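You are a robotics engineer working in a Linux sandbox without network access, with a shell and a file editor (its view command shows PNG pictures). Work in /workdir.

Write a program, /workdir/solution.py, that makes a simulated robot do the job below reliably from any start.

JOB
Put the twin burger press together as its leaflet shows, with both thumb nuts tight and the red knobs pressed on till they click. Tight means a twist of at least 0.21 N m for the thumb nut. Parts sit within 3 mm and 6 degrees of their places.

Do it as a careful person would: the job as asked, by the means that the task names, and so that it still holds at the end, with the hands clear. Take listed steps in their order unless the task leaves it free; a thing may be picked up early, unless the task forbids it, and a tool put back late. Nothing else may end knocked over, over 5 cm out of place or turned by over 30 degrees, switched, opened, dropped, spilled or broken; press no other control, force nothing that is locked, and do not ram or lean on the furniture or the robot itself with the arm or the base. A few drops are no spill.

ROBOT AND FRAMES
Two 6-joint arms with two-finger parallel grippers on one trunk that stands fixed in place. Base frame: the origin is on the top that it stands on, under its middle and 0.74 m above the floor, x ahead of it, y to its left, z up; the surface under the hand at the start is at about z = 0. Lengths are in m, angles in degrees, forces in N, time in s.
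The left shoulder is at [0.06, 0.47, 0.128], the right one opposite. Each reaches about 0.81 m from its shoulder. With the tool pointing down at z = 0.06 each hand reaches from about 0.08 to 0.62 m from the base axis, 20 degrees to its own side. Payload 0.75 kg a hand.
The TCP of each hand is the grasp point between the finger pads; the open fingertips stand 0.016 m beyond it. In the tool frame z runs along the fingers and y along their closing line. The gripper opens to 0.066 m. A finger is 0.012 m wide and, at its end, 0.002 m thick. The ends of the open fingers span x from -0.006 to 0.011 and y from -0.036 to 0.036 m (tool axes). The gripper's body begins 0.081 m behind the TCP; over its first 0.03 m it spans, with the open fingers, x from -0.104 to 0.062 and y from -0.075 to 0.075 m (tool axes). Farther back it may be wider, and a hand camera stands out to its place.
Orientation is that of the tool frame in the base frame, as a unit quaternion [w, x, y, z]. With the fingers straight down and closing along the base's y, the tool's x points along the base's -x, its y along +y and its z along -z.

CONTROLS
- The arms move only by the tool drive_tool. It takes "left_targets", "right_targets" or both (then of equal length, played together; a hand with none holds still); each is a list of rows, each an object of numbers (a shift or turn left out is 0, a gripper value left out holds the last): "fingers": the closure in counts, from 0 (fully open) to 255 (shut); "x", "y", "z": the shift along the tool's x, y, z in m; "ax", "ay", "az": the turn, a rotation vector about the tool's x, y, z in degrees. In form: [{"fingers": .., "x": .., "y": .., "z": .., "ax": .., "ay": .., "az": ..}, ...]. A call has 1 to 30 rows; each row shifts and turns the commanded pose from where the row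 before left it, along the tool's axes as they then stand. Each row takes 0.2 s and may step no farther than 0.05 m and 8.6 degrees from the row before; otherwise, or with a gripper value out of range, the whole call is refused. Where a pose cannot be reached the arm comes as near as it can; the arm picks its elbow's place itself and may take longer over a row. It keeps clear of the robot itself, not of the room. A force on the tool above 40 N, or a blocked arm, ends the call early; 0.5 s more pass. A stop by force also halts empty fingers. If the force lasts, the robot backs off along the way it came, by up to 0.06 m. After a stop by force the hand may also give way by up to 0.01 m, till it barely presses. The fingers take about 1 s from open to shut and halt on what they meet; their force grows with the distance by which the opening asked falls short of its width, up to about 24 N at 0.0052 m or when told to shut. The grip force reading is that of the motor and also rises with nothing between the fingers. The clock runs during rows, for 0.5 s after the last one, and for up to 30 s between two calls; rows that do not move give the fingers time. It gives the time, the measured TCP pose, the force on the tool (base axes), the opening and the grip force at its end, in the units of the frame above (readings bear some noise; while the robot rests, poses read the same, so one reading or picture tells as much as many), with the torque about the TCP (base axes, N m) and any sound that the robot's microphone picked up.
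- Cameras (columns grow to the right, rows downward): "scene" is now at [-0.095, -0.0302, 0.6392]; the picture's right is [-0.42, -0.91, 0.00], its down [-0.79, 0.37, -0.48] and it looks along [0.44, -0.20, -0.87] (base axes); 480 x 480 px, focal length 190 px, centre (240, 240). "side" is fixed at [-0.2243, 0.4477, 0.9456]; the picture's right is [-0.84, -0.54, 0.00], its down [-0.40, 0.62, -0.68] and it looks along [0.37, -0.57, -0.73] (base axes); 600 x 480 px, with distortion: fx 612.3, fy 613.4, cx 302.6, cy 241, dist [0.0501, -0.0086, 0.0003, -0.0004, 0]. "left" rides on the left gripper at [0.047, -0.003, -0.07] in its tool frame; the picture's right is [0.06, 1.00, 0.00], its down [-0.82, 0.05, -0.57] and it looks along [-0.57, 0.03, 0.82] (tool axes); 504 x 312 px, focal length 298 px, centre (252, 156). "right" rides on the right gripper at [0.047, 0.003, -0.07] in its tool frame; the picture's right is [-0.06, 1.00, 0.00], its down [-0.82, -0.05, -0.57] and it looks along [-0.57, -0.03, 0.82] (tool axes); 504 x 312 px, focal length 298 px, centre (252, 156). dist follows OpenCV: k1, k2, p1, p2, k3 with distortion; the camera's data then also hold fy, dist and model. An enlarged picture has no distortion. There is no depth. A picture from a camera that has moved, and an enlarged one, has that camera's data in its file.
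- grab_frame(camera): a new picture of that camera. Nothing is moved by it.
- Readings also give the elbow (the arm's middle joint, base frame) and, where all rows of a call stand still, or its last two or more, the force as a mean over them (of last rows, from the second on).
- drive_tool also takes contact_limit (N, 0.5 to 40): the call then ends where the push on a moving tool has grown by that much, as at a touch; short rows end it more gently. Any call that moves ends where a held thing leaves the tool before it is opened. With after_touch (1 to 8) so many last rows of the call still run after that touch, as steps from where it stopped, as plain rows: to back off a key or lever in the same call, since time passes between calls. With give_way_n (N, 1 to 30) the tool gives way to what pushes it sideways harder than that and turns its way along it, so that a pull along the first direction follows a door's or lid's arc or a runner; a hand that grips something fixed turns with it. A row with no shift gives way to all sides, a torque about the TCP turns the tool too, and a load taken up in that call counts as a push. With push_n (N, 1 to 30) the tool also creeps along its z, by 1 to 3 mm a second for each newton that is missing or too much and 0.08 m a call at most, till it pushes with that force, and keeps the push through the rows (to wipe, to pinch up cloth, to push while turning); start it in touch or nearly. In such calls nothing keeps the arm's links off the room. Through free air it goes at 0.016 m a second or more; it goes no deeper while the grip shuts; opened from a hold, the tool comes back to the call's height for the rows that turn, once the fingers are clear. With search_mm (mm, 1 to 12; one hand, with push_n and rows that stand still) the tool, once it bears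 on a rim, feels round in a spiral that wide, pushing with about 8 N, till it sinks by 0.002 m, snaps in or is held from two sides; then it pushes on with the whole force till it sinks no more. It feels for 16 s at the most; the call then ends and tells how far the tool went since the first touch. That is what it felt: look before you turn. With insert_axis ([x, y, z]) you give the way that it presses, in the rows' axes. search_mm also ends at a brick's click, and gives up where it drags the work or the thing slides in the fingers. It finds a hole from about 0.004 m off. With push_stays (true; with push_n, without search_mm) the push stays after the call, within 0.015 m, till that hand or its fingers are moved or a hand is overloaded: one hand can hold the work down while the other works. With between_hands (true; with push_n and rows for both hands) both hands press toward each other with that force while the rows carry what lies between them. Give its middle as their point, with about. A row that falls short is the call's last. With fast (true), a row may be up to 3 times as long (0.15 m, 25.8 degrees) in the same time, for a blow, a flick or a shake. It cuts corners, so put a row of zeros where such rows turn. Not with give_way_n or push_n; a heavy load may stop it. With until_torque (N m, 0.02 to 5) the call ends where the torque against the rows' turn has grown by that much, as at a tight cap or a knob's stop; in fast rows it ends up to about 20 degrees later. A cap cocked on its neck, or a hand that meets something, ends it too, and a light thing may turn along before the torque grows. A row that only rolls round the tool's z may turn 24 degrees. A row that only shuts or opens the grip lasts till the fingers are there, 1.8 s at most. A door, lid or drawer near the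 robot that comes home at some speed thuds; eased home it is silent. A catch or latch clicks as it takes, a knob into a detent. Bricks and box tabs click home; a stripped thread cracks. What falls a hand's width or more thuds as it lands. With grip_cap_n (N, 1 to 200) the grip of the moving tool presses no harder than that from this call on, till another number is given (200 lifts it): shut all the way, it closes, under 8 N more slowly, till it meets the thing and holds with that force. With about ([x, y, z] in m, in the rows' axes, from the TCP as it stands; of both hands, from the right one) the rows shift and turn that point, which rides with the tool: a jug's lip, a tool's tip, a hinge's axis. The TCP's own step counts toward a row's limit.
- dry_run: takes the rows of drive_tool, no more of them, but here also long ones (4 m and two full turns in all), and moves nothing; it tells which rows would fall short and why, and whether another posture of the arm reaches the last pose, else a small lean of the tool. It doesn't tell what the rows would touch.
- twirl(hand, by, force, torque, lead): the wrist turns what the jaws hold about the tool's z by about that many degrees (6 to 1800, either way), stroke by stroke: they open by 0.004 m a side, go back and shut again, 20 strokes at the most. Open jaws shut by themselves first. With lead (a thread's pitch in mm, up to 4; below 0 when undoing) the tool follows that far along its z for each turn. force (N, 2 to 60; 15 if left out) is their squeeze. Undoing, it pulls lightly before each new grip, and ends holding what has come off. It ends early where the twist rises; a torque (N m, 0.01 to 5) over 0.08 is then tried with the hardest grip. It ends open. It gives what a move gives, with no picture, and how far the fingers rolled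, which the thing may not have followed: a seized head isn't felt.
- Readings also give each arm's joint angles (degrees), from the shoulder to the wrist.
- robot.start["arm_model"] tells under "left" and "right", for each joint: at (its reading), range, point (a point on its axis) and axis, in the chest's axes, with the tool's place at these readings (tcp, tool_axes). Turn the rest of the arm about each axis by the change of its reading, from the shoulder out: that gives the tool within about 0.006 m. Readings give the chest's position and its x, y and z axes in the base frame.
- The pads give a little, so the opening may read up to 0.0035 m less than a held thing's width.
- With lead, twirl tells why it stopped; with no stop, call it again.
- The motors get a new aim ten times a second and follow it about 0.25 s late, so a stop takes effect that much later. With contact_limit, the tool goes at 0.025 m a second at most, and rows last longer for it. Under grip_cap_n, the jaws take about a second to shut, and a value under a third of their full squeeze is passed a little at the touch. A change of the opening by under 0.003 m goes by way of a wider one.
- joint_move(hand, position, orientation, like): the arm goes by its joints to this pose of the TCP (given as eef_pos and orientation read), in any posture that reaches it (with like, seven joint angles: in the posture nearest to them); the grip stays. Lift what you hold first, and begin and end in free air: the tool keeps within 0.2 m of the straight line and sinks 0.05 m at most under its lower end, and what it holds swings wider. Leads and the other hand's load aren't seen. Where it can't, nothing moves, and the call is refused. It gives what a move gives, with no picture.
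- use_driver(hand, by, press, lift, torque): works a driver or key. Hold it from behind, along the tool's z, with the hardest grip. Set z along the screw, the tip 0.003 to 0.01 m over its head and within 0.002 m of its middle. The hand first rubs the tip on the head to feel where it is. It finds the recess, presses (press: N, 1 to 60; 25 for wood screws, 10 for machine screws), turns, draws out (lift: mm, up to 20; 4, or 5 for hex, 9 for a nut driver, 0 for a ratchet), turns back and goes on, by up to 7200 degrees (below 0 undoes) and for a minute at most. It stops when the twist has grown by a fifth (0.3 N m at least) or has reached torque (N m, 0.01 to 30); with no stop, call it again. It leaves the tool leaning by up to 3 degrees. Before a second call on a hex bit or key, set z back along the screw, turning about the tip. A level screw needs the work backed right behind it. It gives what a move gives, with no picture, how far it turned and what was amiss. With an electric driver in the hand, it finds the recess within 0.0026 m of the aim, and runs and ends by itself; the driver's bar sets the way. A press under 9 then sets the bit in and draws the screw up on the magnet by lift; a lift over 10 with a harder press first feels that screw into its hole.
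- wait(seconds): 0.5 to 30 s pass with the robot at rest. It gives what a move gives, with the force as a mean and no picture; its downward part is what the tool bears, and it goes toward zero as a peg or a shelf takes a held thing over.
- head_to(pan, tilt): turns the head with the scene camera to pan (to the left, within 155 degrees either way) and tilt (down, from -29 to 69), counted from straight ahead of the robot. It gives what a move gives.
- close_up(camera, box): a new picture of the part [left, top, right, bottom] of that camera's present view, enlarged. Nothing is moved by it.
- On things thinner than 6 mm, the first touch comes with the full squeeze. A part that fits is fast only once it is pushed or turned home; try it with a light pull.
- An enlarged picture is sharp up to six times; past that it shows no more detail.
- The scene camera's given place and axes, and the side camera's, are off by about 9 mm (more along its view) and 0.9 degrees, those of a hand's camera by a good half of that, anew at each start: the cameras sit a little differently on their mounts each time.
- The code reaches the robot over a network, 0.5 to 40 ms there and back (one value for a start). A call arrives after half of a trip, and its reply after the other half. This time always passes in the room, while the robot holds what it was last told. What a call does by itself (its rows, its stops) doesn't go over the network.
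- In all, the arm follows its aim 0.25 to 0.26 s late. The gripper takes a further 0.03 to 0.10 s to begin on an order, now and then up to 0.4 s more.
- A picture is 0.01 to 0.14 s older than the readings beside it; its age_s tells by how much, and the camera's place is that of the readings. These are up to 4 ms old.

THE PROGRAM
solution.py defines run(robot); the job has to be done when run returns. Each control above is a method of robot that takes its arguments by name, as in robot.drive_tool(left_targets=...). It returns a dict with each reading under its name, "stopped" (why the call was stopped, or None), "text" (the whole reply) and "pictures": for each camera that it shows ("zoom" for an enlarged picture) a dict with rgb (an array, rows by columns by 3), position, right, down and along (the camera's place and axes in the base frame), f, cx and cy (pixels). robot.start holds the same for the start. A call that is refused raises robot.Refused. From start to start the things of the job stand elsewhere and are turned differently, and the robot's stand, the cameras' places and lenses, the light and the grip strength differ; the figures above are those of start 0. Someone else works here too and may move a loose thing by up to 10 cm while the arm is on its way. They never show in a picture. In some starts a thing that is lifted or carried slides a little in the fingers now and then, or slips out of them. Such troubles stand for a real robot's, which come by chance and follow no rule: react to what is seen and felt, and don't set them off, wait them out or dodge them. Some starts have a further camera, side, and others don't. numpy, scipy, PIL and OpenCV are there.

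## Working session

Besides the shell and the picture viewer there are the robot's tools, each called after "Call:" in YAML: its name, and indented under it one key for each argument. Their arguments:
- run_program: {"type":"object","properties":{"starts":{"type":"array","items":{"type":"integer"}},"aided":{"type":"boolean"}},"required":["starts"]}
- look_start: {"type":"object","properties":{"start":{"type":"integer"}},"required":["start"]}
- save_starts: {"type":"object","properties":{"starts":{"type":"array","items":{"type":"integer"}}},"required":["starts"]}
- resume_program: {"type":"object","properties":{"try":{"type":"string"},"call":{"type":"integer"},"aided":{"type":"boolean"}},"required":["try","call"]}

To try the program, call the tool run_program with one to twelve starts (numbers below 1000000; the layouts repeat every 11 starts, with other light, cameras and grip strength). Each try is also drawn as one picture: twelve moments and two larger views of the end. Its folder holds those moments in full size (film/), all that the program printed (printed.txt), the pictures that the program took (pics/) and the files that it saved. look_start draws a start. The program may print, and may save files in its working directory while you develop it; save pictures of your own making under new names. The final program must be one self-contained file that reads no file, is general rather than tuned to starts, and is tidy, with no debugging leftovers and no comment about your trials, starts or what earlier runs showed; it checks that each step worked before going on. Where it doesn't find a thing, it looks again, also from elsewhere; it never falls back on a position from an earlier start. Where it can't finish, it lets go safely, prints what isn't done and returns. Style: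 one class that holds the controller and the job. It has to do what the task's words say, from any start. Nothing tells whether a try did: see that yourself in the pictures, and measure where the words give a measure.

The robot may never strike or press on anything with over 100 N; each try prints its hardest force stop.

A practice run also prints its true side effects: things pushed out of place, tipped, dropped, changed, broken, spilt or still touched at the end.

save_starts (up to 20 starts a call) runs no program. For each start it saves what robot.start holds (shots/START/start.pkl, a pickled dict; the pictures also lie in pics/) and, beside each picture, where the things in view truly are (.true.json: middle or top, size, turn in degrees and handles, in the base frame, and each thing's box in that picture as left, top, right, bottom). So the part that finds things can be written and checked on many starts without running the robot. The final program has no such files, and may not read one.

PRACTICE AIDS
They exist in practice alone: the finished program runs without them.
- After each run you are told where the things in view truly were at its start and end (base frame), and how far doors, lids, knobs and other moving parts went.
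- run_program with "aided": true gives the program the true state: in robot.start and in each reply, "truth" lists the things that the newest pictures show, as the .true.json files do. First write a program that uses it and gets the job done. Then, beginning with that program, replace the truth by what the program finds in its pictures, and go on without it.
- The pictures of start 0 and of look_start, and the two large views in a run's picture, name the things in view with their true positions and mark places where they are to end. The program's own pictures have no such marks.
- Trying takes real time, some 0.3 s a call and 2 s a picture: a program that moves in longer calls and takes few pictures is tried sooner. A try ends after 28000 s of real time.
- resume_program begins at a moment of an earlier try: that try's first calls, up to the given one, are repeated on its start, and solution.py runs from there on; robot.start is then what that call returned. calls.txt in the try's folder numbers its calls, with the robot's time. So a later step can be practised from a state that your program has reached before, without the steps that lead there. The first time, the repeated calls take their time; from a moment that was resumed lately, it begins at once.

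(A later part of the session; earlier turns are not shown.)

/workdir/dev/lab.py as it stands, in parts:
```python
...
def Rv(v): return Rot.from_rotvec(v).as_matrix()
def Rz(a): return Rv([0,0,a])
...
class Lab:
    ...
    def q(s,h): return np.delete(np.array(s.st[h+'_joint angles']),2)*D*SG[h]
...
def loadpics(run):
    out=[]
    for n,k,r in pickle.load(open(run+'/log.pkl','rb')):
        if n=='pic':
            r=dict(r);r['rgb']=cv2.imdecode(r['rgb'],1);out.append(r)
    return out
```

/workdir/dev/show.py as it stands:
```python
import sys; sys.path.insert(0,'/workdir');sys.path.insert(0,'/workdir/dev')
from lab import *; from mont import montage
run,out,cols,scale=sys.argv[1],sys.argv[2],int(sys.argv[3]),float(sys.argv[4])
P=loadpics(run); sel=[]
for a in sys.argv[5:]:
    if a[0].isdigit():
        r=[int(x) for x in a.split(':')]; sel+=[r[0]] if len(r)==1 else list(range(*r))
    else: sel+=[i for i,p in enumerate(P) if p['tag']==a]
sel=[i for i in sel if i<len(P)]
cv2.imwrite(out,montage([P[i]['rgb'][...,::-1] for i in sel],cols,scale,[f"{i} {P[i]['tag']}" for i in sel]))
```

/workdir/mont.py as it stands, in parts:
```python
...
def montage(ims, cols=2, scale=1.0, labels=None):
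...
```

View /workdir/runs/005_start0/film.png

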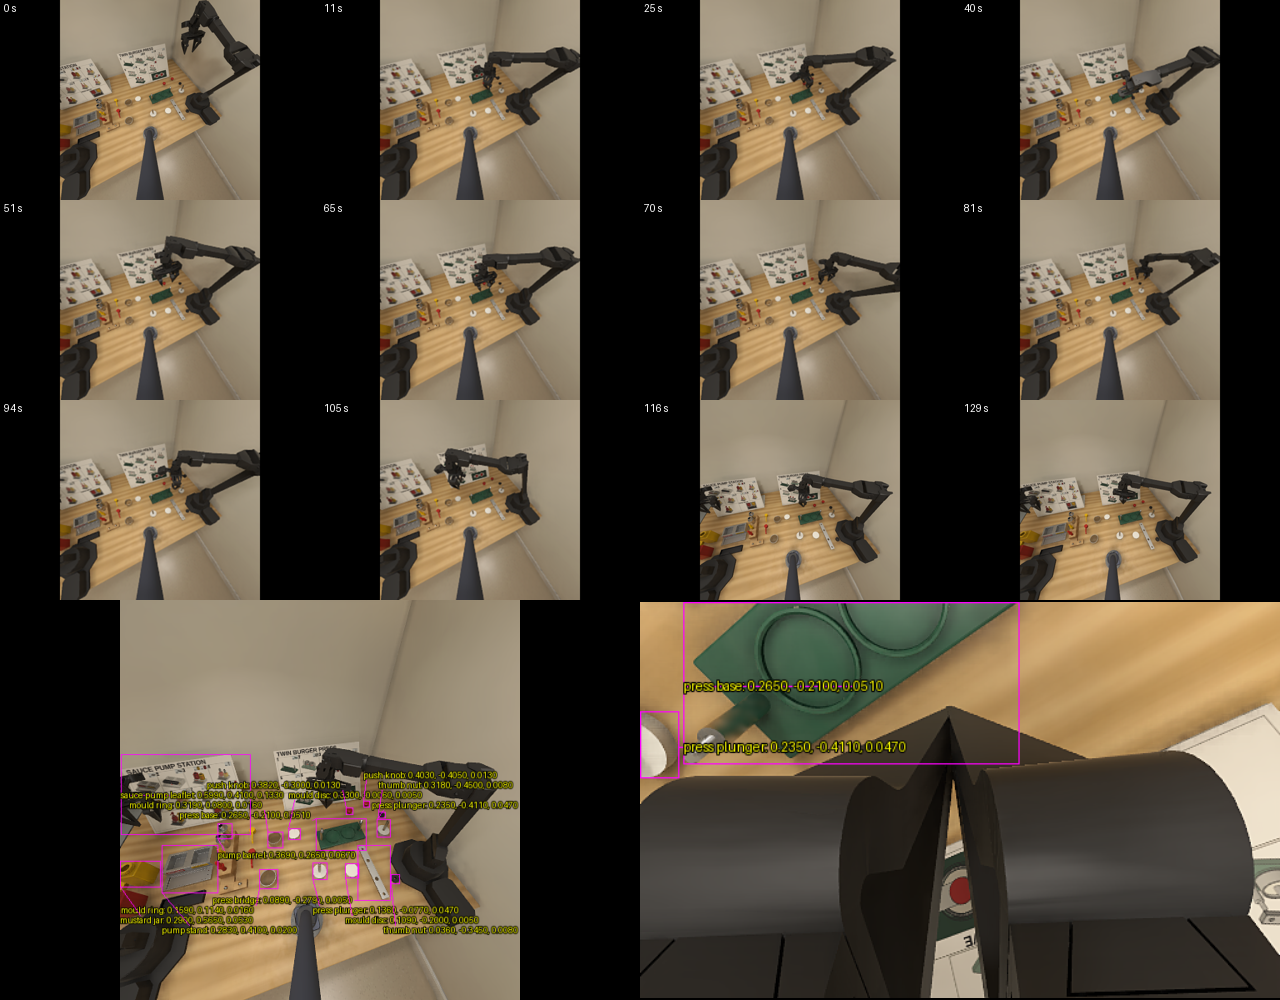

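View /workdir/tmp/a.png

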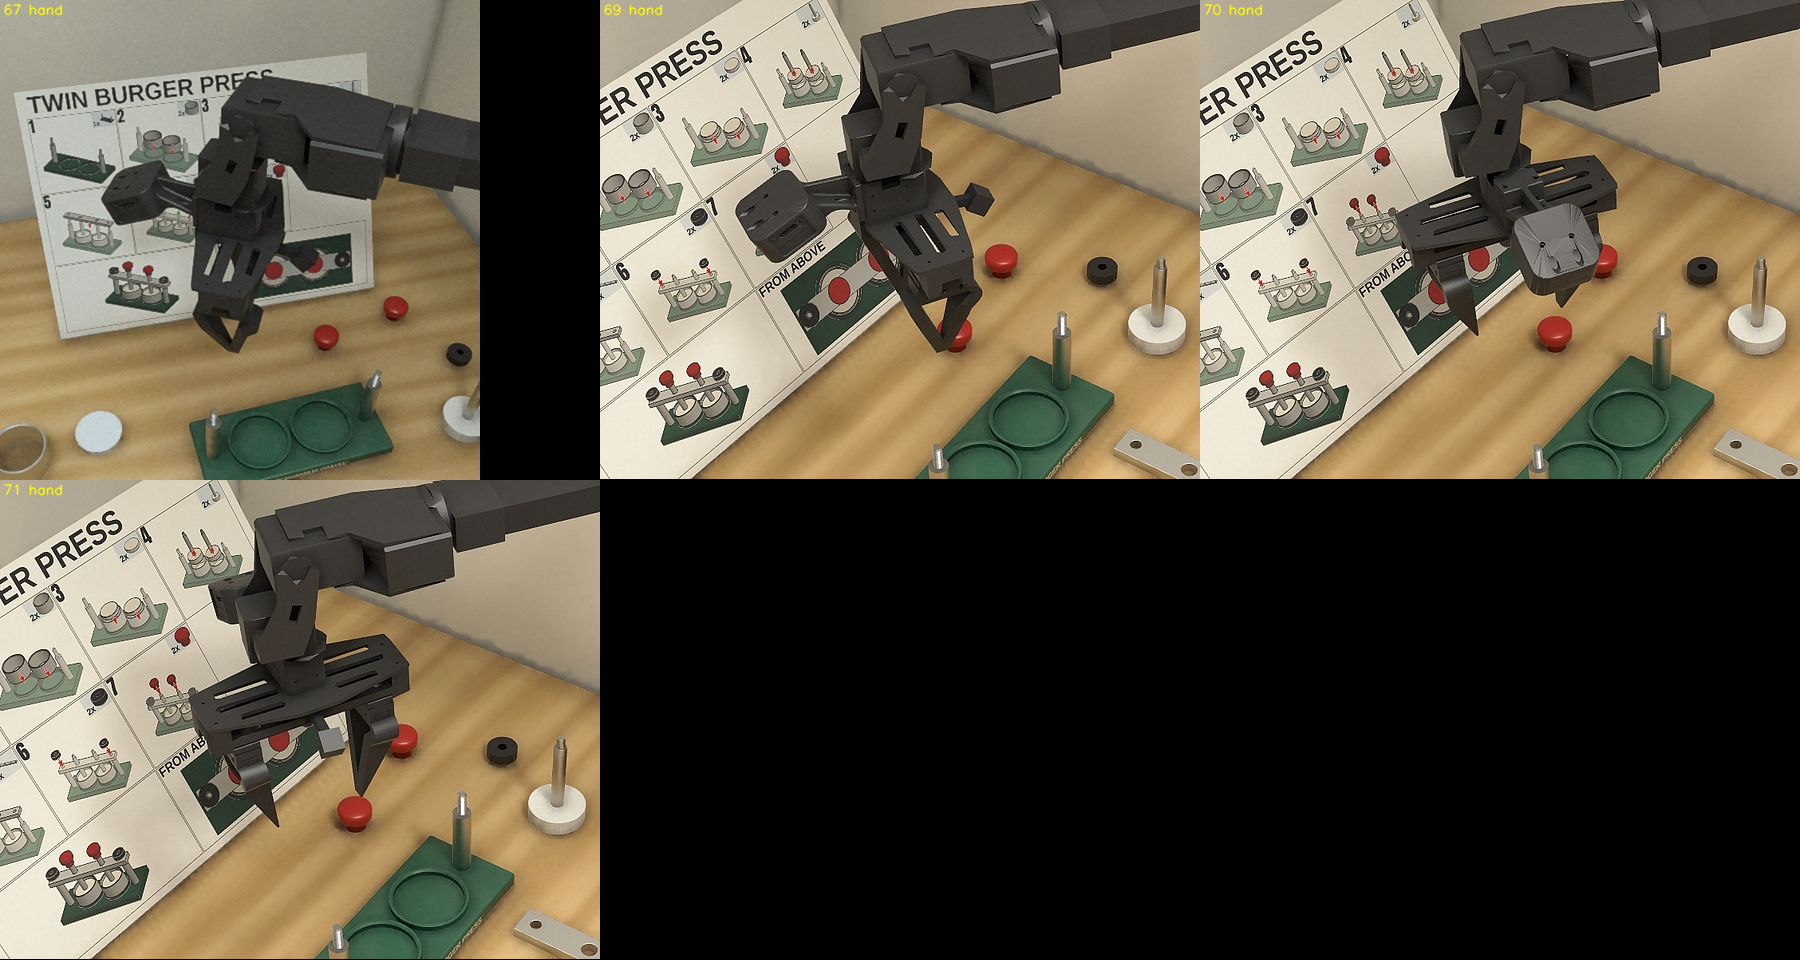

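```bash
cd /workdir; python3 dev/show.py runs/005_start0 tmp/a.png 4 0.9 plunger nut knob bridge disc ring;  python3 dev/show.py runs/005_start0 tmp/b.png 3 1 0:6 9:12 27:33
```

```text
(no output)
```

View /workdir/tmp/a.png

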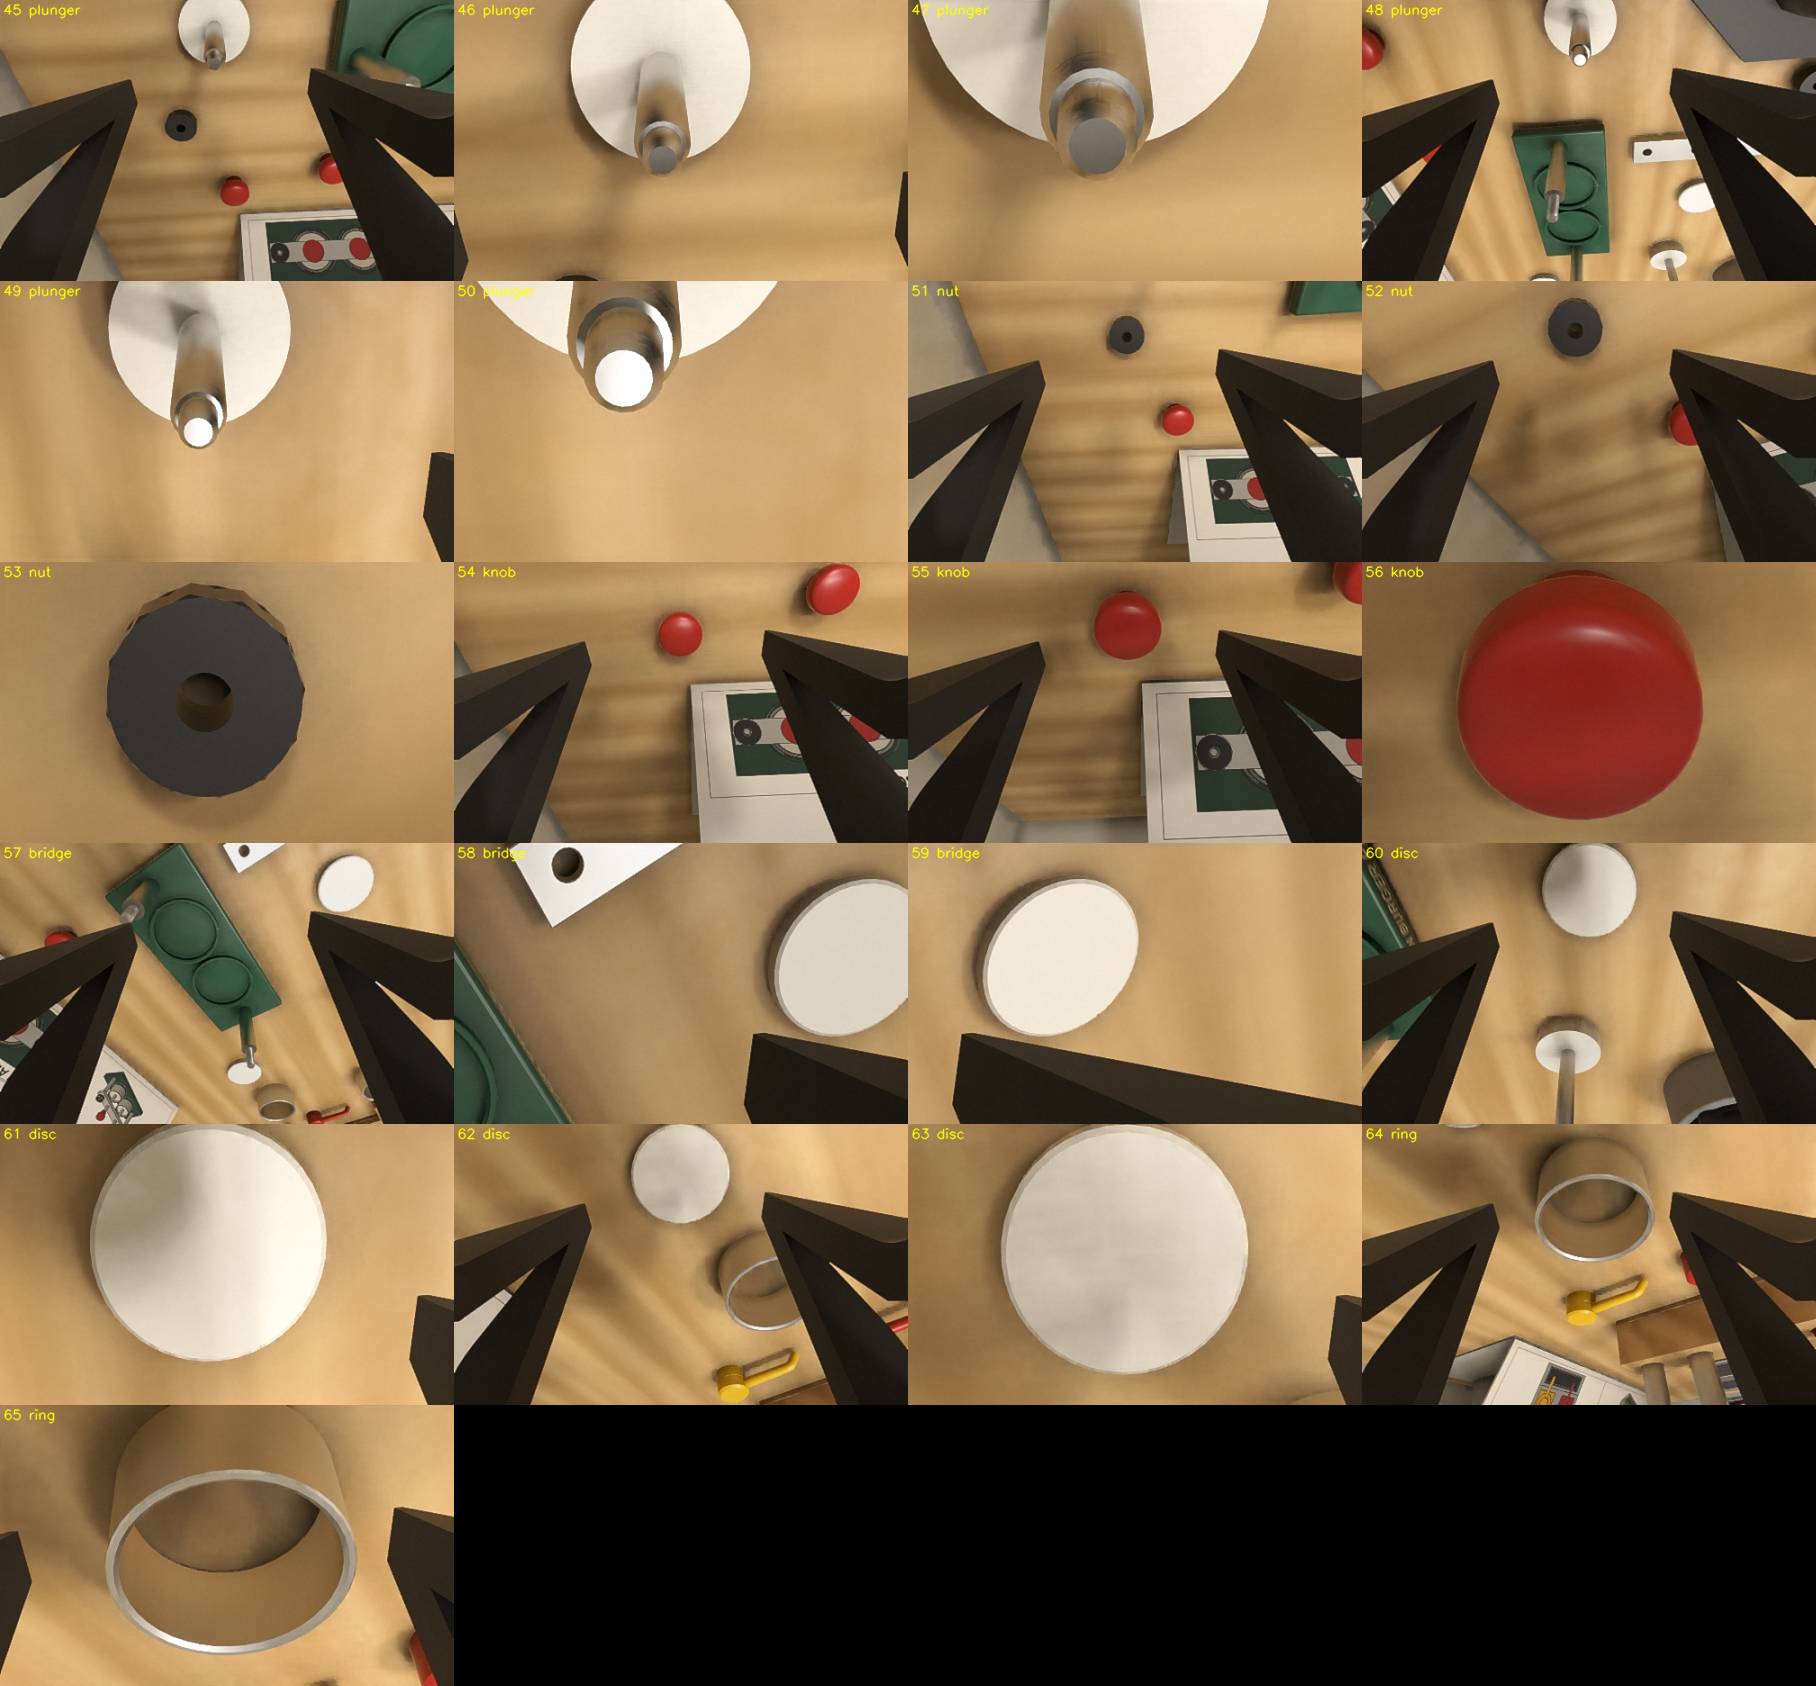

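View /workdir/tmp/b.png

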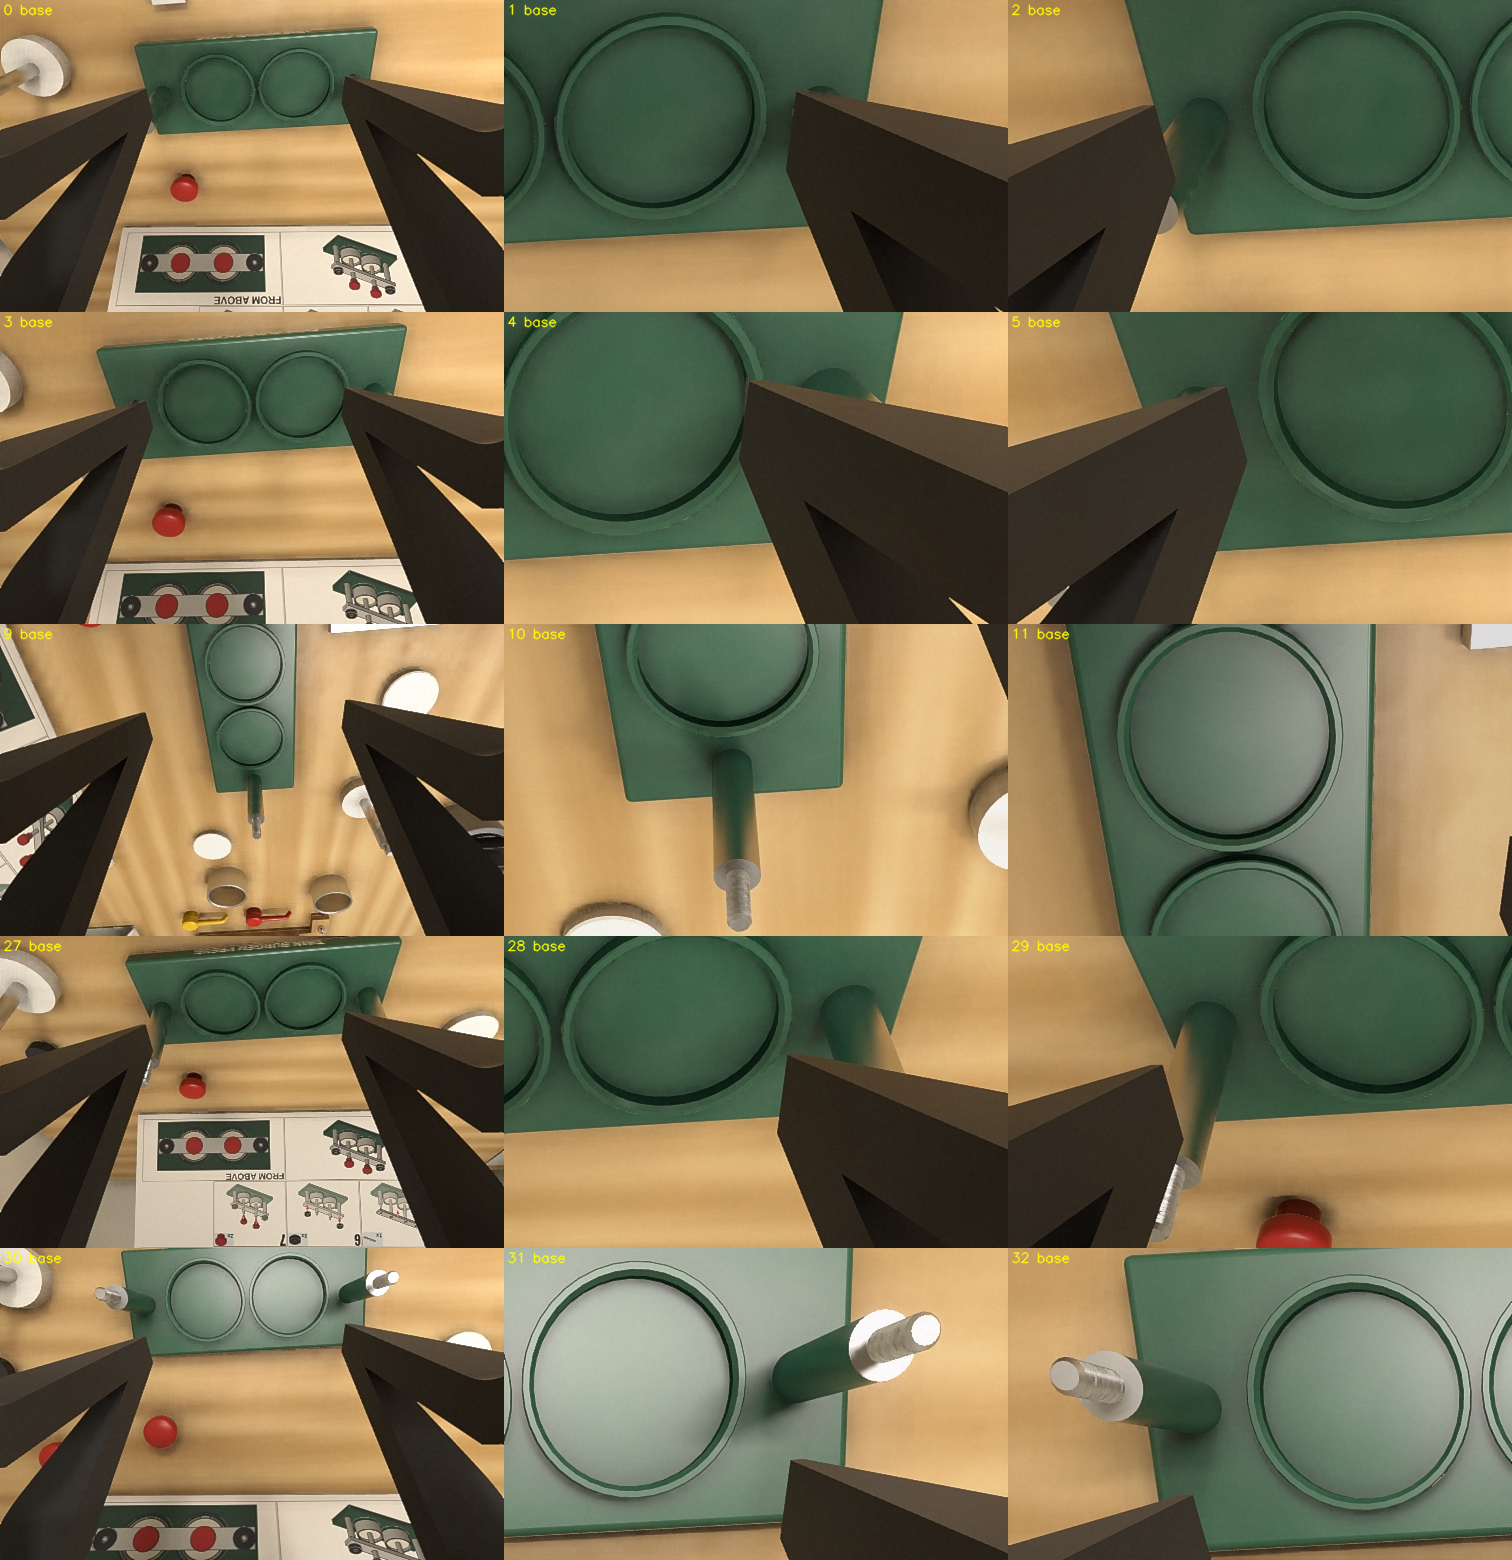

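```bash
cd /workdir; cat > dev/fit0.py <<'EOF'
import sys; sys.path.insert(0,'/workdir');sys.path.insert(0,'/workdir/dev')
from lab import *; from mont import montage
from scipy.optimize import least_squares
def prep(p,sig=0.8):
    im=cv2.GaussianBlur(p['rgb'].astype(np.float32),(0,0),sig)
    p['gx']=cv2.Scharr(im,-1,1,0)/32;p['gy']=cv2.Scharr(im,-1,0,1)/32
    R=np.stack([p['right'],p['down'],p['along']],1);U,S,V=np.linalg.svd(R);p['R']=U@V
    return p
def proj(p,C,R,X):
    d=(X-C)@R
    return np.stack([p['cx']+p['f']*d[...,0]/d[...,2],p['cy']+p['f']*d[...,1]/d[...,2]],-1)-0.5
def samp(im,uv): return cv2.remap(im,uv[...,0].astype(np.float32),uv[...,1].astype(np.float32),cv2.INTER_LINEAR,borderValue=0)
def normals(p,C,R,X,T):
    u=proj(p,C,R,X);t=proj(p,C,R,X+1e-4*T)-u;t/=np.linalg.norm(t,axis=-1,keepdims=True)+1e-12
    return u,np.stack([t[:,1],-t[:,0]],1)
def resp(p,u,n,w,step=0.5):
    t=np.arange(-w,w+1e-6,step);P=u[:,None]+t[None,:,None]*n[:,None]
    g=samp(p['gx'],P)*n[:,None,:1]+samp(p['gy'],P)*n[:,None,1:]
    return t,np.linalg.norm(g,axis=-1)
def find(p,u,n,w):
    t,m=resp(p,u,n,w)
    pk=(m[:,1:-1]>=m[:,:-2])&(m[:,1:-1]>m[:,2:])
    sc=np.minimum(m[:,1:-1],12)*pk*np.exp(-(t[1:-1]/w)**2*1.5)
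    k=sc.argmax(1)+1;i=np.arange(len(u));a,b,c=m[i,k-1],m[i,k],m[i,k+1]
    off=t[k]+0.25*(a-c)/np.minimum(a-2*b+c,-1e-6)
    return off,np.where(sc.max(1)>0,b,0)
def circle(c,r,n=60):
    a=np.arange(n)*2*np.pi/n;e=np.stack([np.cos(a),np.sin(a),0*a],1)
    return np.array(c)+r*e,np.stack([-np.sin(a),np.cos(a),0*a],1)
def rod(a,b,r,C,side,n=20):
    a=np.array(a,float);b=np.array(b,float);t=(b-a)/np.linalg.norm(b-a);v=C-a;v-=t*(v@t);d=np.linalg.norm(v);v/=d;m=np.cross(t,v)*side
    o=r*(r/d*v+np.sqrt(1-(r/d)**2)*m)
    return a+o+np.linspace(0,1,n)[:,None]*(b-a),np.tile(t,(n,1))
def hid_cyl(C,X,c,r,z0,z1):
    d=C-X;e=X[:,:2]-c[:2];a=(d[:,:2]**2).sum(1);b=(d[:,:2]*e).sum(1);q=b*b-a*((e**2).sum(1)-r*r)
    s=np.sqrt(np.maximum(q,0));t0=np.maximum((-b-s)/a,(z0-X[:,2])/d[:,2]);t1=np.minimum((-b+s)/a,(z1-X[:,2])/d[:,2])
    return (q>0)&(t1>np.maximum(t0,0.004))
FING=[np.array([[-20,128],[146,85],[157,116],[80,330],[-20,330]]),np.array([[520,105],[342,72],[338,106],[425,330],[520,330]])]
def free(p,u):
    ok=(u[:,0]>3)&(u[:,0]<p['rgb'].shape[1]-4)&(u[:,1]>3)&(u[:,1]<p['rgb'].shape[0]-4)
    v=(u-[p['cx'],p['cy']])*298.2/p['f']+[252,156]
    for F in FING: ok&=np.array([cv2.pointPolygonTest(F.astype(np.float32),(float(a),float(b)),True)<-1 for a,b in v])
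    return ok
def draw(p,us,sc=1):
    im=cv2.resize(p['rgb'][...,::-1],None,fx=sc,fy=sc,interpolation=cv2.INTER_CUBIC)
    for u in us:
        for a,b in (u+.5)*sc-.5:
            if abs(a)<1e4 and abs(b)<1e4: cv2.circle(im,(int(a*16),int(b*16)),12,(255,0,255),-1,cv2.LINE_AA,4)
    return im
EOF
cat > dev/cal0.py <<'EOF'
from fit0 import *
P=[prep(p) for p in loadpics('/workdir/runs/005_start0') if p['tag']=='base']
B=np.array([.265,-.21,0]);RB=Rz(-np.pi/2)
G=dict(h=.012,re=.0015,px=.088,pr=.009,ph=.082,sr=.004,st=.003,seat=.036,sin=.031,sh=.016)
def model(C,g,seats=True):
    out=[];a,b,re=.105-g['re'],.045-g['re'],g['re']
    cs=[(a,-b),(a,b),(-a,b),(-a,-b),(a,-b)]
    for i in range(4):
        p0,p1=np.array(cs[i]),np.array(cs[i+1]);t=(p1-p0)/np.linalg.norm(p1-p0);o=np.array([t[1],-t[0]])
        if (C[:2]-p0)@o<re:
            X,T=rod([*(p0+t*.004),g['h']-re],[*(p1-t*.004),g['h']-re],re,C,1,40);X2,_=rod([*(p0+t*.004),g['h']-re],[*(p1-t*.004),g['h']-re],re,C,-1,40)
            out.append((X if (X[0,:2]-X2[0,:2])@o>0 else X2,T))
        else: out.append((np.full((40,3),9.),np.ones((40,3))))
    for s in(-1,1):
        out+=[circle([s*g['px'],0,g['ph']],g['pr'],30),circle([s*g['px'],0,.102],g['st'],16)]
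        out+=[rod([s*g['px'],0,.02],[s*g['px'],0,.075],g['pr'],C,k,12) for k in(-1,1)]
        out+=[rod([s*g['px'],0,.088],[s*g['px'],0,.098],g['sr'],C,k,5) for k in(-1,1)]
        if seats:
            X,T=circle([s*g['seat'],0,g['h']],g['sin'],60);far=((X[:,:2]-[s*g['seat'],0])*(C[:2]-X[:,:2])).sum(1)/g['sin']/C[2]<-.15
            X[~far]=9;out.append((X,T))
    X=np.concatenate([o[0] for o in out]);T=np.concatenate([o[1] for o in out])
    return X,T
def vis(C,X,g):
    ok=X[:,2]<1
    for s in(-1,1):
        c=np.array([s*g['px'],0]);ok&=~(hid_cyl(C,X,c,g['pr']*1.1,0,g['ph'])&(np.hypot(*(X[:,:2]-c).T)>.012))&~(hid_cyl(C,X,c,g['sr']*1.2,0,.102)&(np.hypot(*(X[:,:2]-c).T)>.006))
    return ok
def cam(p,x):
    C=RB.T@(p['position']-B);R=RB.T@p['R']
    return C+R@x[3:],R@Rv(x[:3])
def match(p,x,g,w,seats=True):
    C,R=cam(p,x);X,T=model(C,g,seats);u,n=normals(p,C,R,X,T);ok=vis(C,X,g)&free(p,u)
    off,m=find(p,u,n,w);ok&=m>2.5
    return ok,u+off[:,None]*n,n
def res(p,x,g,M,seats=True):
    C,R=cam(p,x);X,T=model(C,g,seats);ok,u,n=M
    return np.nan_to_num(((proj(p,C,R,X)-u)*n).sum(1)*(X[:,2]<1))[ok]
if __name__=='__main__':
  xs=[]
  for k in range(0,len(P),3):
    p=P[k];x=np.zeros(6);C,R=cam(p,x);X,T=model(C,G,False);best=[]
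    ok=vis(C,X,G);X,T=X[ok],T[ok]
    for a in np.arange(-8,8,.5):
      for b in np.arange(-6,6,.5):
       for c in (-3,0,3):
        for dz in(-.01,0,.01):
          x=np.array([a*D,b*D,c*D,0,0,dz]);C,R=cam(p,x);u,n=normals(p,C,R,X[::2],T[::2])
          v=u[None];gr=samp(p['gx'],v)[0]*n[:,:1]+samp(p['gy'],v)[0]*n[:,1:];gt=samp(p['gx'],v)[0]*n[:,1:]-samp(p['gy'],v)[0]*n[:,:1]
          best.append((np.clip(np.linalg.norm(gr,axis=1)-2*np.linalg.norm(gt,axis=1),0,15).sum(),x))
    x=max(best,key=lambda b:b[0])[1]
    for w in(6,4,3,2):
        Ms=[match(q,x,G,w*q['f']/298*(1 if q is p else .7),False) for q in P[k:k+3]]
        x=least_squares(lambda x:np.concatenate([res(q,x,G,M,False)*298/q['f'] for q,M in zip(P[k:k+3],Ms)]+[x[3:]/.005,x[:3]/.05]),x,loss='soft_l1',f_scale=.5,x_scale=.01).x
    xs.append(x);print(k,(x[:3]/D).round(1),(x[3:]*1e3).round(1))
  keys=list(G);xs=np.array(xs)
  for w in(6,5,4,3,2,2):
    Ms=[match(p,xs[i//3],G,w*(.6 if i%3==0 else 1)) for i,p in enumerate(P)]
    def F(z):
        g=dict(zip(keys,z[:len(keys)]));xx=z[len(keys):].reshape(-1,6)
        return np.concatenate([res(p,xx[i//3],g,Ms[i]) for i,p in enumerate(P)]+[(z[:len(keys)]-[G[k] for k in keys])/.002])
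    r=least_squares(F,np.r_[[G[k] for k in keys],xs.ravel()],loss='soft_l1',f_scale=.4,x_scale=.01,max_nfev=8)
    G=dict(zip(keys,r.x));xs=r.x[len(keys):].reshape(-1,6);print({k:round(float(v)*1e3,2) for k,v in G.items()},np.median(abs(r.fun)))
  for x in xs: print((x[:3]/D).round(2),(x[3:]*1e3).round(1))
  pickle.dump((G,xs),open('/workdir/tmp/cal0.pkl','wb'))
  ims=[]
  for i in (0,1,9,10,27,29,31,32,18):
    p=P[i];C,R=cam(p,xs[i//3]);X,T=model(C,G);u=proj(p,C,R,X);ims.append(draw(p,[u[vis(C,X,G)&free(p,u)]]))
  cv2.imwrite('/workdir/tmp/a.png',montage(ims,3))
EOF
cd dev; time python3 cal0.py
```

```text
0 [ 2.2 -0.5  0.3] [ 1.5  9.5 -2.1]
3 [ 0.2 -0.4  0.6] [-0.4  0.4 -5.4]
6 [-0.5  1.   2.4] [-0.5 -4.9 -7.7]
9 [0.3 1.6 1.7] [  1.2   7.3 -11.1]
12 [-2.3  1.8  0.7] [-1.7 -0.4 -1.8]
15 [-1.  -0.6  0. ] [ 7.   8.  -0.5]
18 [-0.8  1.5  1.7] [  1.2  -0.2 -10.7]
21 [ 0.6 -1.6 -0.3] [3.2 5.7 0.1]
24 [-1.3 -1.  -0.4] [ 1.   0.5 -3.7]
27 [ 0.9 -1.5 -0.4] [ 1.9  2.7 -3.7]
30 [0.  1.5 0.7] [-3.8  4.  -9.1]
33 [2.3 0.8 0.2] [-6.3 11.3 -1.6]
36 [1.  2.  0.9] [-6.1  3.   0.1]
39 [1.3 1.7 1. ] [ -1.9   7.4 -10.5]
42 [-0.7  0.   0.5] [-1.5 -5.5 -7.4]
{'h': 11.96, 're': 2.96, 'px': 87.42, 'pr': 8.18, 'ph': 80.76, 'sr': 3.9, 'st': 3.0, 'seat': 35.85, 'sin': 30.87, 'sh': 16.0} 0.40994300853690174
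{'h': 11.81, 're': 3.45, 'px': 87.12, 'pr': 7.95, 'ph': 80.04, 'sr': 3.87, 'st': 2.98, 'seat': 35.78, 'sin': 30.81, 'sh': 16.0} 0.3622463169507146
{'h': 11.72, 're': 3.69, 'px': 87.06, 'pr': 7.86, 'ph': 79.55, 'sr': 3.87, 'st': 2.99, 'seat': 35.78, 'sin': 30.73, 'sh': 16.0} 0.3159994926644404
{'h': 11.98, 're': 4.11, 'px': 87.0, 'pr': 7.84, 'ph': 79.41, 'sr': 3.87, 'st': 2.99, 'seat': 35.75, 'sin': 30.6, 'sh': 16.0} 0.2847108242368871
{'h': 12.34, 're': 4.27, 'px': 87.1, 'pr': 7.85, 'ph': 79.29, 'sr': 3.89, 'st': 3.01, 'seat': 35.76, 'sin': 30.54, 'sh': 16.0} 0.22436381818580348
{'h': 12.6, 're': 4.34, 'px': 87.15, 'pr': 7.85, 'ph': 79.26, 'sr': 3.9, 'st': 3.02, 'seat': 35.77, 'sin': 30.51, 'sh': 16.0} 0.21894708420786685
[ 2.3  -0.22  0.33] [-0.2  9.2 -0.6]
[ 2.15 -0.2   0.59] [-1.2  7.9 -0.9]
[-0.79  1.12  1.94] [-0.6 -6.3 -3.8]
[0.59 1.42 1.83] [ 1.9  8.5 -9.4]
[-1.76  0.63  0.82] [ 4.   1.4 -0.3]
[-0.8  -0.09  0.19] [3.9 8.1 1.2]
[-0.31  1.5   1.86] [ 1.   2.1 -7.4]
[ 1.09 -1.72 -0.36] [3.5 7.5 1.6]
[-1.1  -1.16 -0.47] [ 1.8  1.  -1.8]
[ 2.01 -0.71  0.01] [-3.   7.2  0.4]
[-0.29  1.46  0.72] [-3.8  2.  -7.7]
[2.56 0.81 0.03] [-5.7 11.8  0.4]
[1.36 1.82 1.13] [-5.5  4.3  0.2]
[1.16 1.64 0.96] [-1.5  6.4 -8. ]
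[ 2.11 -0.18  0.38] [-0.3  7.7 -0.9]/workdir/dev/fit0.py:32: RuntimeWarning: invalid value encountered in sqrt
  o=r*(r/d*v+np.sqrt(1-(r/d)**2)*m)

real	3m22.339s
user	3m2.422s
sys	0m0.866s
```

View /workdir/tmp/a.png

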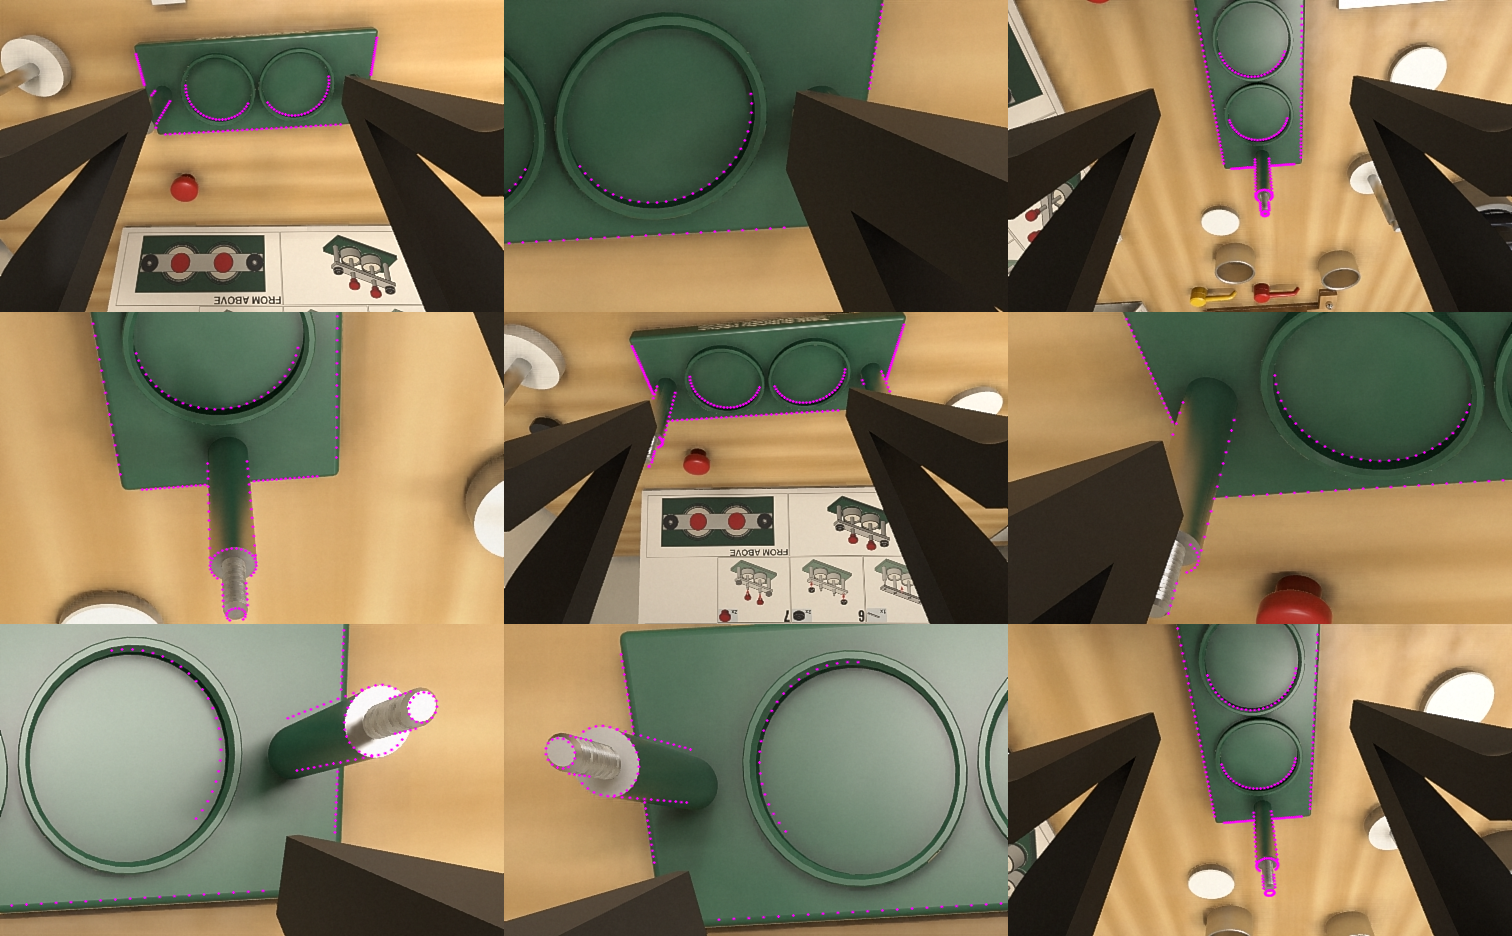

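```bash
cd /workdir/dev; cat > cal1.py <<'EOF'
from cal0 import *
import cal0, warnings; warnings.simplefilter('ignore')
G=dict(h=.012,re=.0015,px=.088,pr=.008,ph=.080,sr=.004,st=.003,seat=.036,sin=.031,sh=.016)
_,xs=pickle.load(open('/workdir/tmp/cal0.pkl','rb'))
def gn(ps,x,ws):
    for w in ws:
        A=[];b=[]
        for p in ps:
            C,R=cam(p,x);X,T=model(C,G);u,n=normals(p,C,R,X,T);ok=vis(C,X,G)&free(p,np.nan_to_num(u));X,u,n=X[ok],u[ok],n[ok]
            off,m=find(p,u,n,w*(.5 if p['f']<300 else 1));k=m>2.5
            J=np.stack([((proj(p,*cam(p,x+1e-5*e),X)-u)*n).sum(1)/1e-5 for e in np.eye(6)],1)
            A.append(J[k]);b.append(off[k])
        A=np.concatenate(A);b=np.concatenate(b);d=np.zeros(6)
        for it in range(15):
            r=b-A@d;W=1/(1+(r/max(.4,w/8))**2);d=np.linalg.solve(A.T@(A*W[:,None])+np.eye(6)*100,A.T@(W*b))
        x=x+d
    return x,np.mean(np.abs(r)<.6),np.median(abs(r))
if __name__=='__main__':
    rng=np.random.default_rng(0)
    for k in range(15):
        out=[]
        for t in range(6):
            x=xs[k].copy()
            if t:
                a=rng.normal(0,1*D,3)*[1,1,.3];x[:3]+=a;x[3:]+=-np.cross(a,[0,-.07,.24])+[0,0,rng.normal(0,.003)]
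            out.append(gn(P[3*k:3*k+3],x,[14,10,8,6,4,3,2,2]))
        xs[k],q,m=max(out,key=lambda o:o[1]);print(k,(xs[k,:3]/D).round(2),(xs[k,3:]*1e3).round(1),round(q,2),round(m,2),[round(o[1],2) for o in out])
    pickle.dump((G,xs),open('/workdir/tmp/cal1.pkl','wb'))
    ims=[]
    for i in (10,31,32):
        p=P[i];C,R=cam(p,xs[i//3]);X,T=model(C,G);u=proj(p,C,R,X);ims.append(draw(p,[u[vis(C,X,G)&free(p,u)]]))
    def acc(c,rs,zs):
        A=np.zeros((len(zs),len(rs)))
        for i,p in enumerate(P):
            if i%3==0: continue
            C,R=cam(p,xs[i//3])
            for s in(-1,1):
                E,T=circle([0,0,0],1,72);X0=E*rs.mean()+[s*c,0,zs.mean()];u,n=normals(p,C,R,X0,T);ok=free(p,u)&vis(C,X0,G)
                if not ok.any(): continue
                X=E[ok][None,None]*rs[None,:,None,None]+zs[:,None,None,None]*np.array([0,0,1])+[s*c,0,0]
                u=proj(p,C,R,X).reshape(-1,ok.sum(),2);g=samp(p['gx'],u)*n[ok,:1]+samp(p['gy'],u)*n[ok,1:]
                A+=np.minimum(np.linalg.norm(g,axis=-1),10).sum(1).reshape(A.shape)
        return A
    from scipy.ndimage import maximum_filter
    for c,rs,zs in[(.036,np.arange(.028,.038,.0001),np.arange(.009,.020,.0001)),(.088,np.arange(.002,.010,.0001),np.arange(.076,.084,.0001)),(.088,np.arange(.001,.006,.0001),np.arange(.097,.105,.0001))]:
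        A=acc(c,rs,zs);pk=np.argwhere((A==maximum_filter(A,5))&(A>.5*A.max()));print([(round(rs[j]*1e3,1),round(zs[i]*1e3,1),round(A[i,j]/A.max(),2)) for i,j in pk])
        A=(A-A.min())/np.ptp(A);ims.append(cv2.applyColorMap(cv2.resize((A[::-1]*255).astype(np.uint8),None,fx=2.8,fy=2.8),cv2.COLORMAP_INFERNO))
    cv2.imwrite('/workdir/tmp/a.png',montage(ims,3))
EOF
time python3 cal1.py | sed 's/np.float64//g'
```

```text
0 [ 1.45 -0.08  0.35] [-1.   5.7 -3.7] 0.84 0.14 [(0.84), (0.84), (0.84), (0.84), (0.84), (0.84)]
1 [ 0.41 -0.83  0.61] [ 1.6  1.3 -4.9] 0.86 0.16 [(0.86), (0.85), (0.86), (0.85), (0.86), (0.86)]
2 [0.98 1.04 1.22] [ 0.2  4.3 -4.8] 0.84 0.21 [(0.81), (0.78), (0.71), (0.8), (0.84), (0.8)]
3 [-1.59  1.47  1.34] [ 1.4 -3.7 -6.9] 0.88 0.26 [(0.79), (0.8), (0.76), (0.88), (0.81), (0.76)]
4 [-1.76  0.8   0.87] [ 3.2  2.1 -3.2] 0.9 0.21 [(0.77), (0.78), (0.9), (0.8), (0.77), (0.78)]
5 [-1.85 -0.34  0.16] [ 5.3  3.5 -2. ] 0.9 0.23 [(0.9), (0.9), (0.9), (0.9), (0.9), (0.9)]
6 [-0.39  1.22  1.54] [ 1.9  2.8 -4.8] 0.92 0.21 [(0.79), (0.78), (0.79), (0.78), (0.9), (0.92)]
7 [ 2.15 -0.54 -0.61] [-2.4 14.7 -4.5] 0.78 0.28 [(0.74), (0.74), (0.74), (0.74), (0.74), (0.78)]
8 [-1.1  -1.17 -0.47] [ 1.9  1.6 -4. ] 0.84 0.26 [(0.84), (0.84), (0.84), (0.84), (0.84), (0.84)]
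9 [ 1.24 -0.98 -0.04] [-1.6  4.5 -2.8] 0.8 0.27 [(0.8), (0.8), (0.8), (0.8), (0.8), (0.8)]
10 [1.19 1.63 0.73] [-4.6  7.5 -7.4] 0.74 0.31 [(0.73), (0.73), (0.74), (0.72), (0.72), (0.73)]
11 [2.23 1.02 0.07] [-7.3 10.6 -2.1] 0.82 0.27 [(0.82), (0.82), (0.82), (0.82), (0.66), (0.82)]
12 [1.59 1.19 1.01] [-2.2  6.7 -4.4] 0.74 0.32 [(0.74), (0.73), (0.61), (0.74), (0.74), (0.67)]
13 [1.1  1.14 0.77] [ 1.6  7.  -4.4] 0.93 0.19 [(0.84), (0.84), (0.84), (0.93), (0.93), (0.93)]
14 [1.35 0.04 0.4 ] [-1.4  4.8 -3.8] 0.83 0.13 [(0.83), (0.83), (0.83), (0.83), (0.83), (0.83)]
[((32.6), (9.1), (0.93)), ((31.8), (10.8), (0.94)), ((33.5), (11.5), (0.84)), ((30.8), (12.8), (1.0)), ((32.8), (13.1), (0.87)), ((30.6), (13.3), (0.99)), ((34.7), (14.8), (0.81)), ((33.7), (15.8), (0.75)), ((34.8), (16.0), (0.82)), ((31.1), (16.2), (1.0)), ((34.9), (16.5), (0.82)), ((30.6), (17.5), (0.98)), ((34.1), (18.8), (0.98)), ((32.1), (19.4), (0.93))]
[((2.0), (76.0), (0.77)), ((2.5), (76.0), (0.8)), ((3.8), (76.5), (0.84)), ((8.2), (76.7), (1.0)), ((2.0), (77.0), (0.79)), ((4.0), (77.0), (0.84)), ((2.9), (77.3), (0.81)), ((3.0), (78.3), (0.83)), ((7.9), (78.7), (0.88)), ((2.0), (79.2), (0.81)), ((3.8), (79.3), (0.9)), ((3.1), (80.2), (0.8)), ((4.2), (80.2), (0.9)), ((2.2), (80.3), (0.77)), ((2.0), (81.0), (0.77)), ((2.9), (81.3), (0.8)), ((4.2), (81.5), (0.94)), ((2.5), (82.2), (0.78)), ((4.2), (82.4), (0.94)), ((2.0), (82.5), (0.79)), ((7.0), (83.1), (0.52)), ((2.2), (83.2), (0.81)), ((4.2), (83.4), (0.9)), ((6.6), (84.0), (0.53))]
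[((4.2), (97.5), (1.0)), ((3.8), (99.6), (0.96)), ((4.0), (100.0), (0.96)), ((3.1), (102.0), (0.93))]
real	0m15.840s
user	0m11.952s
sys	0m0.726s
```

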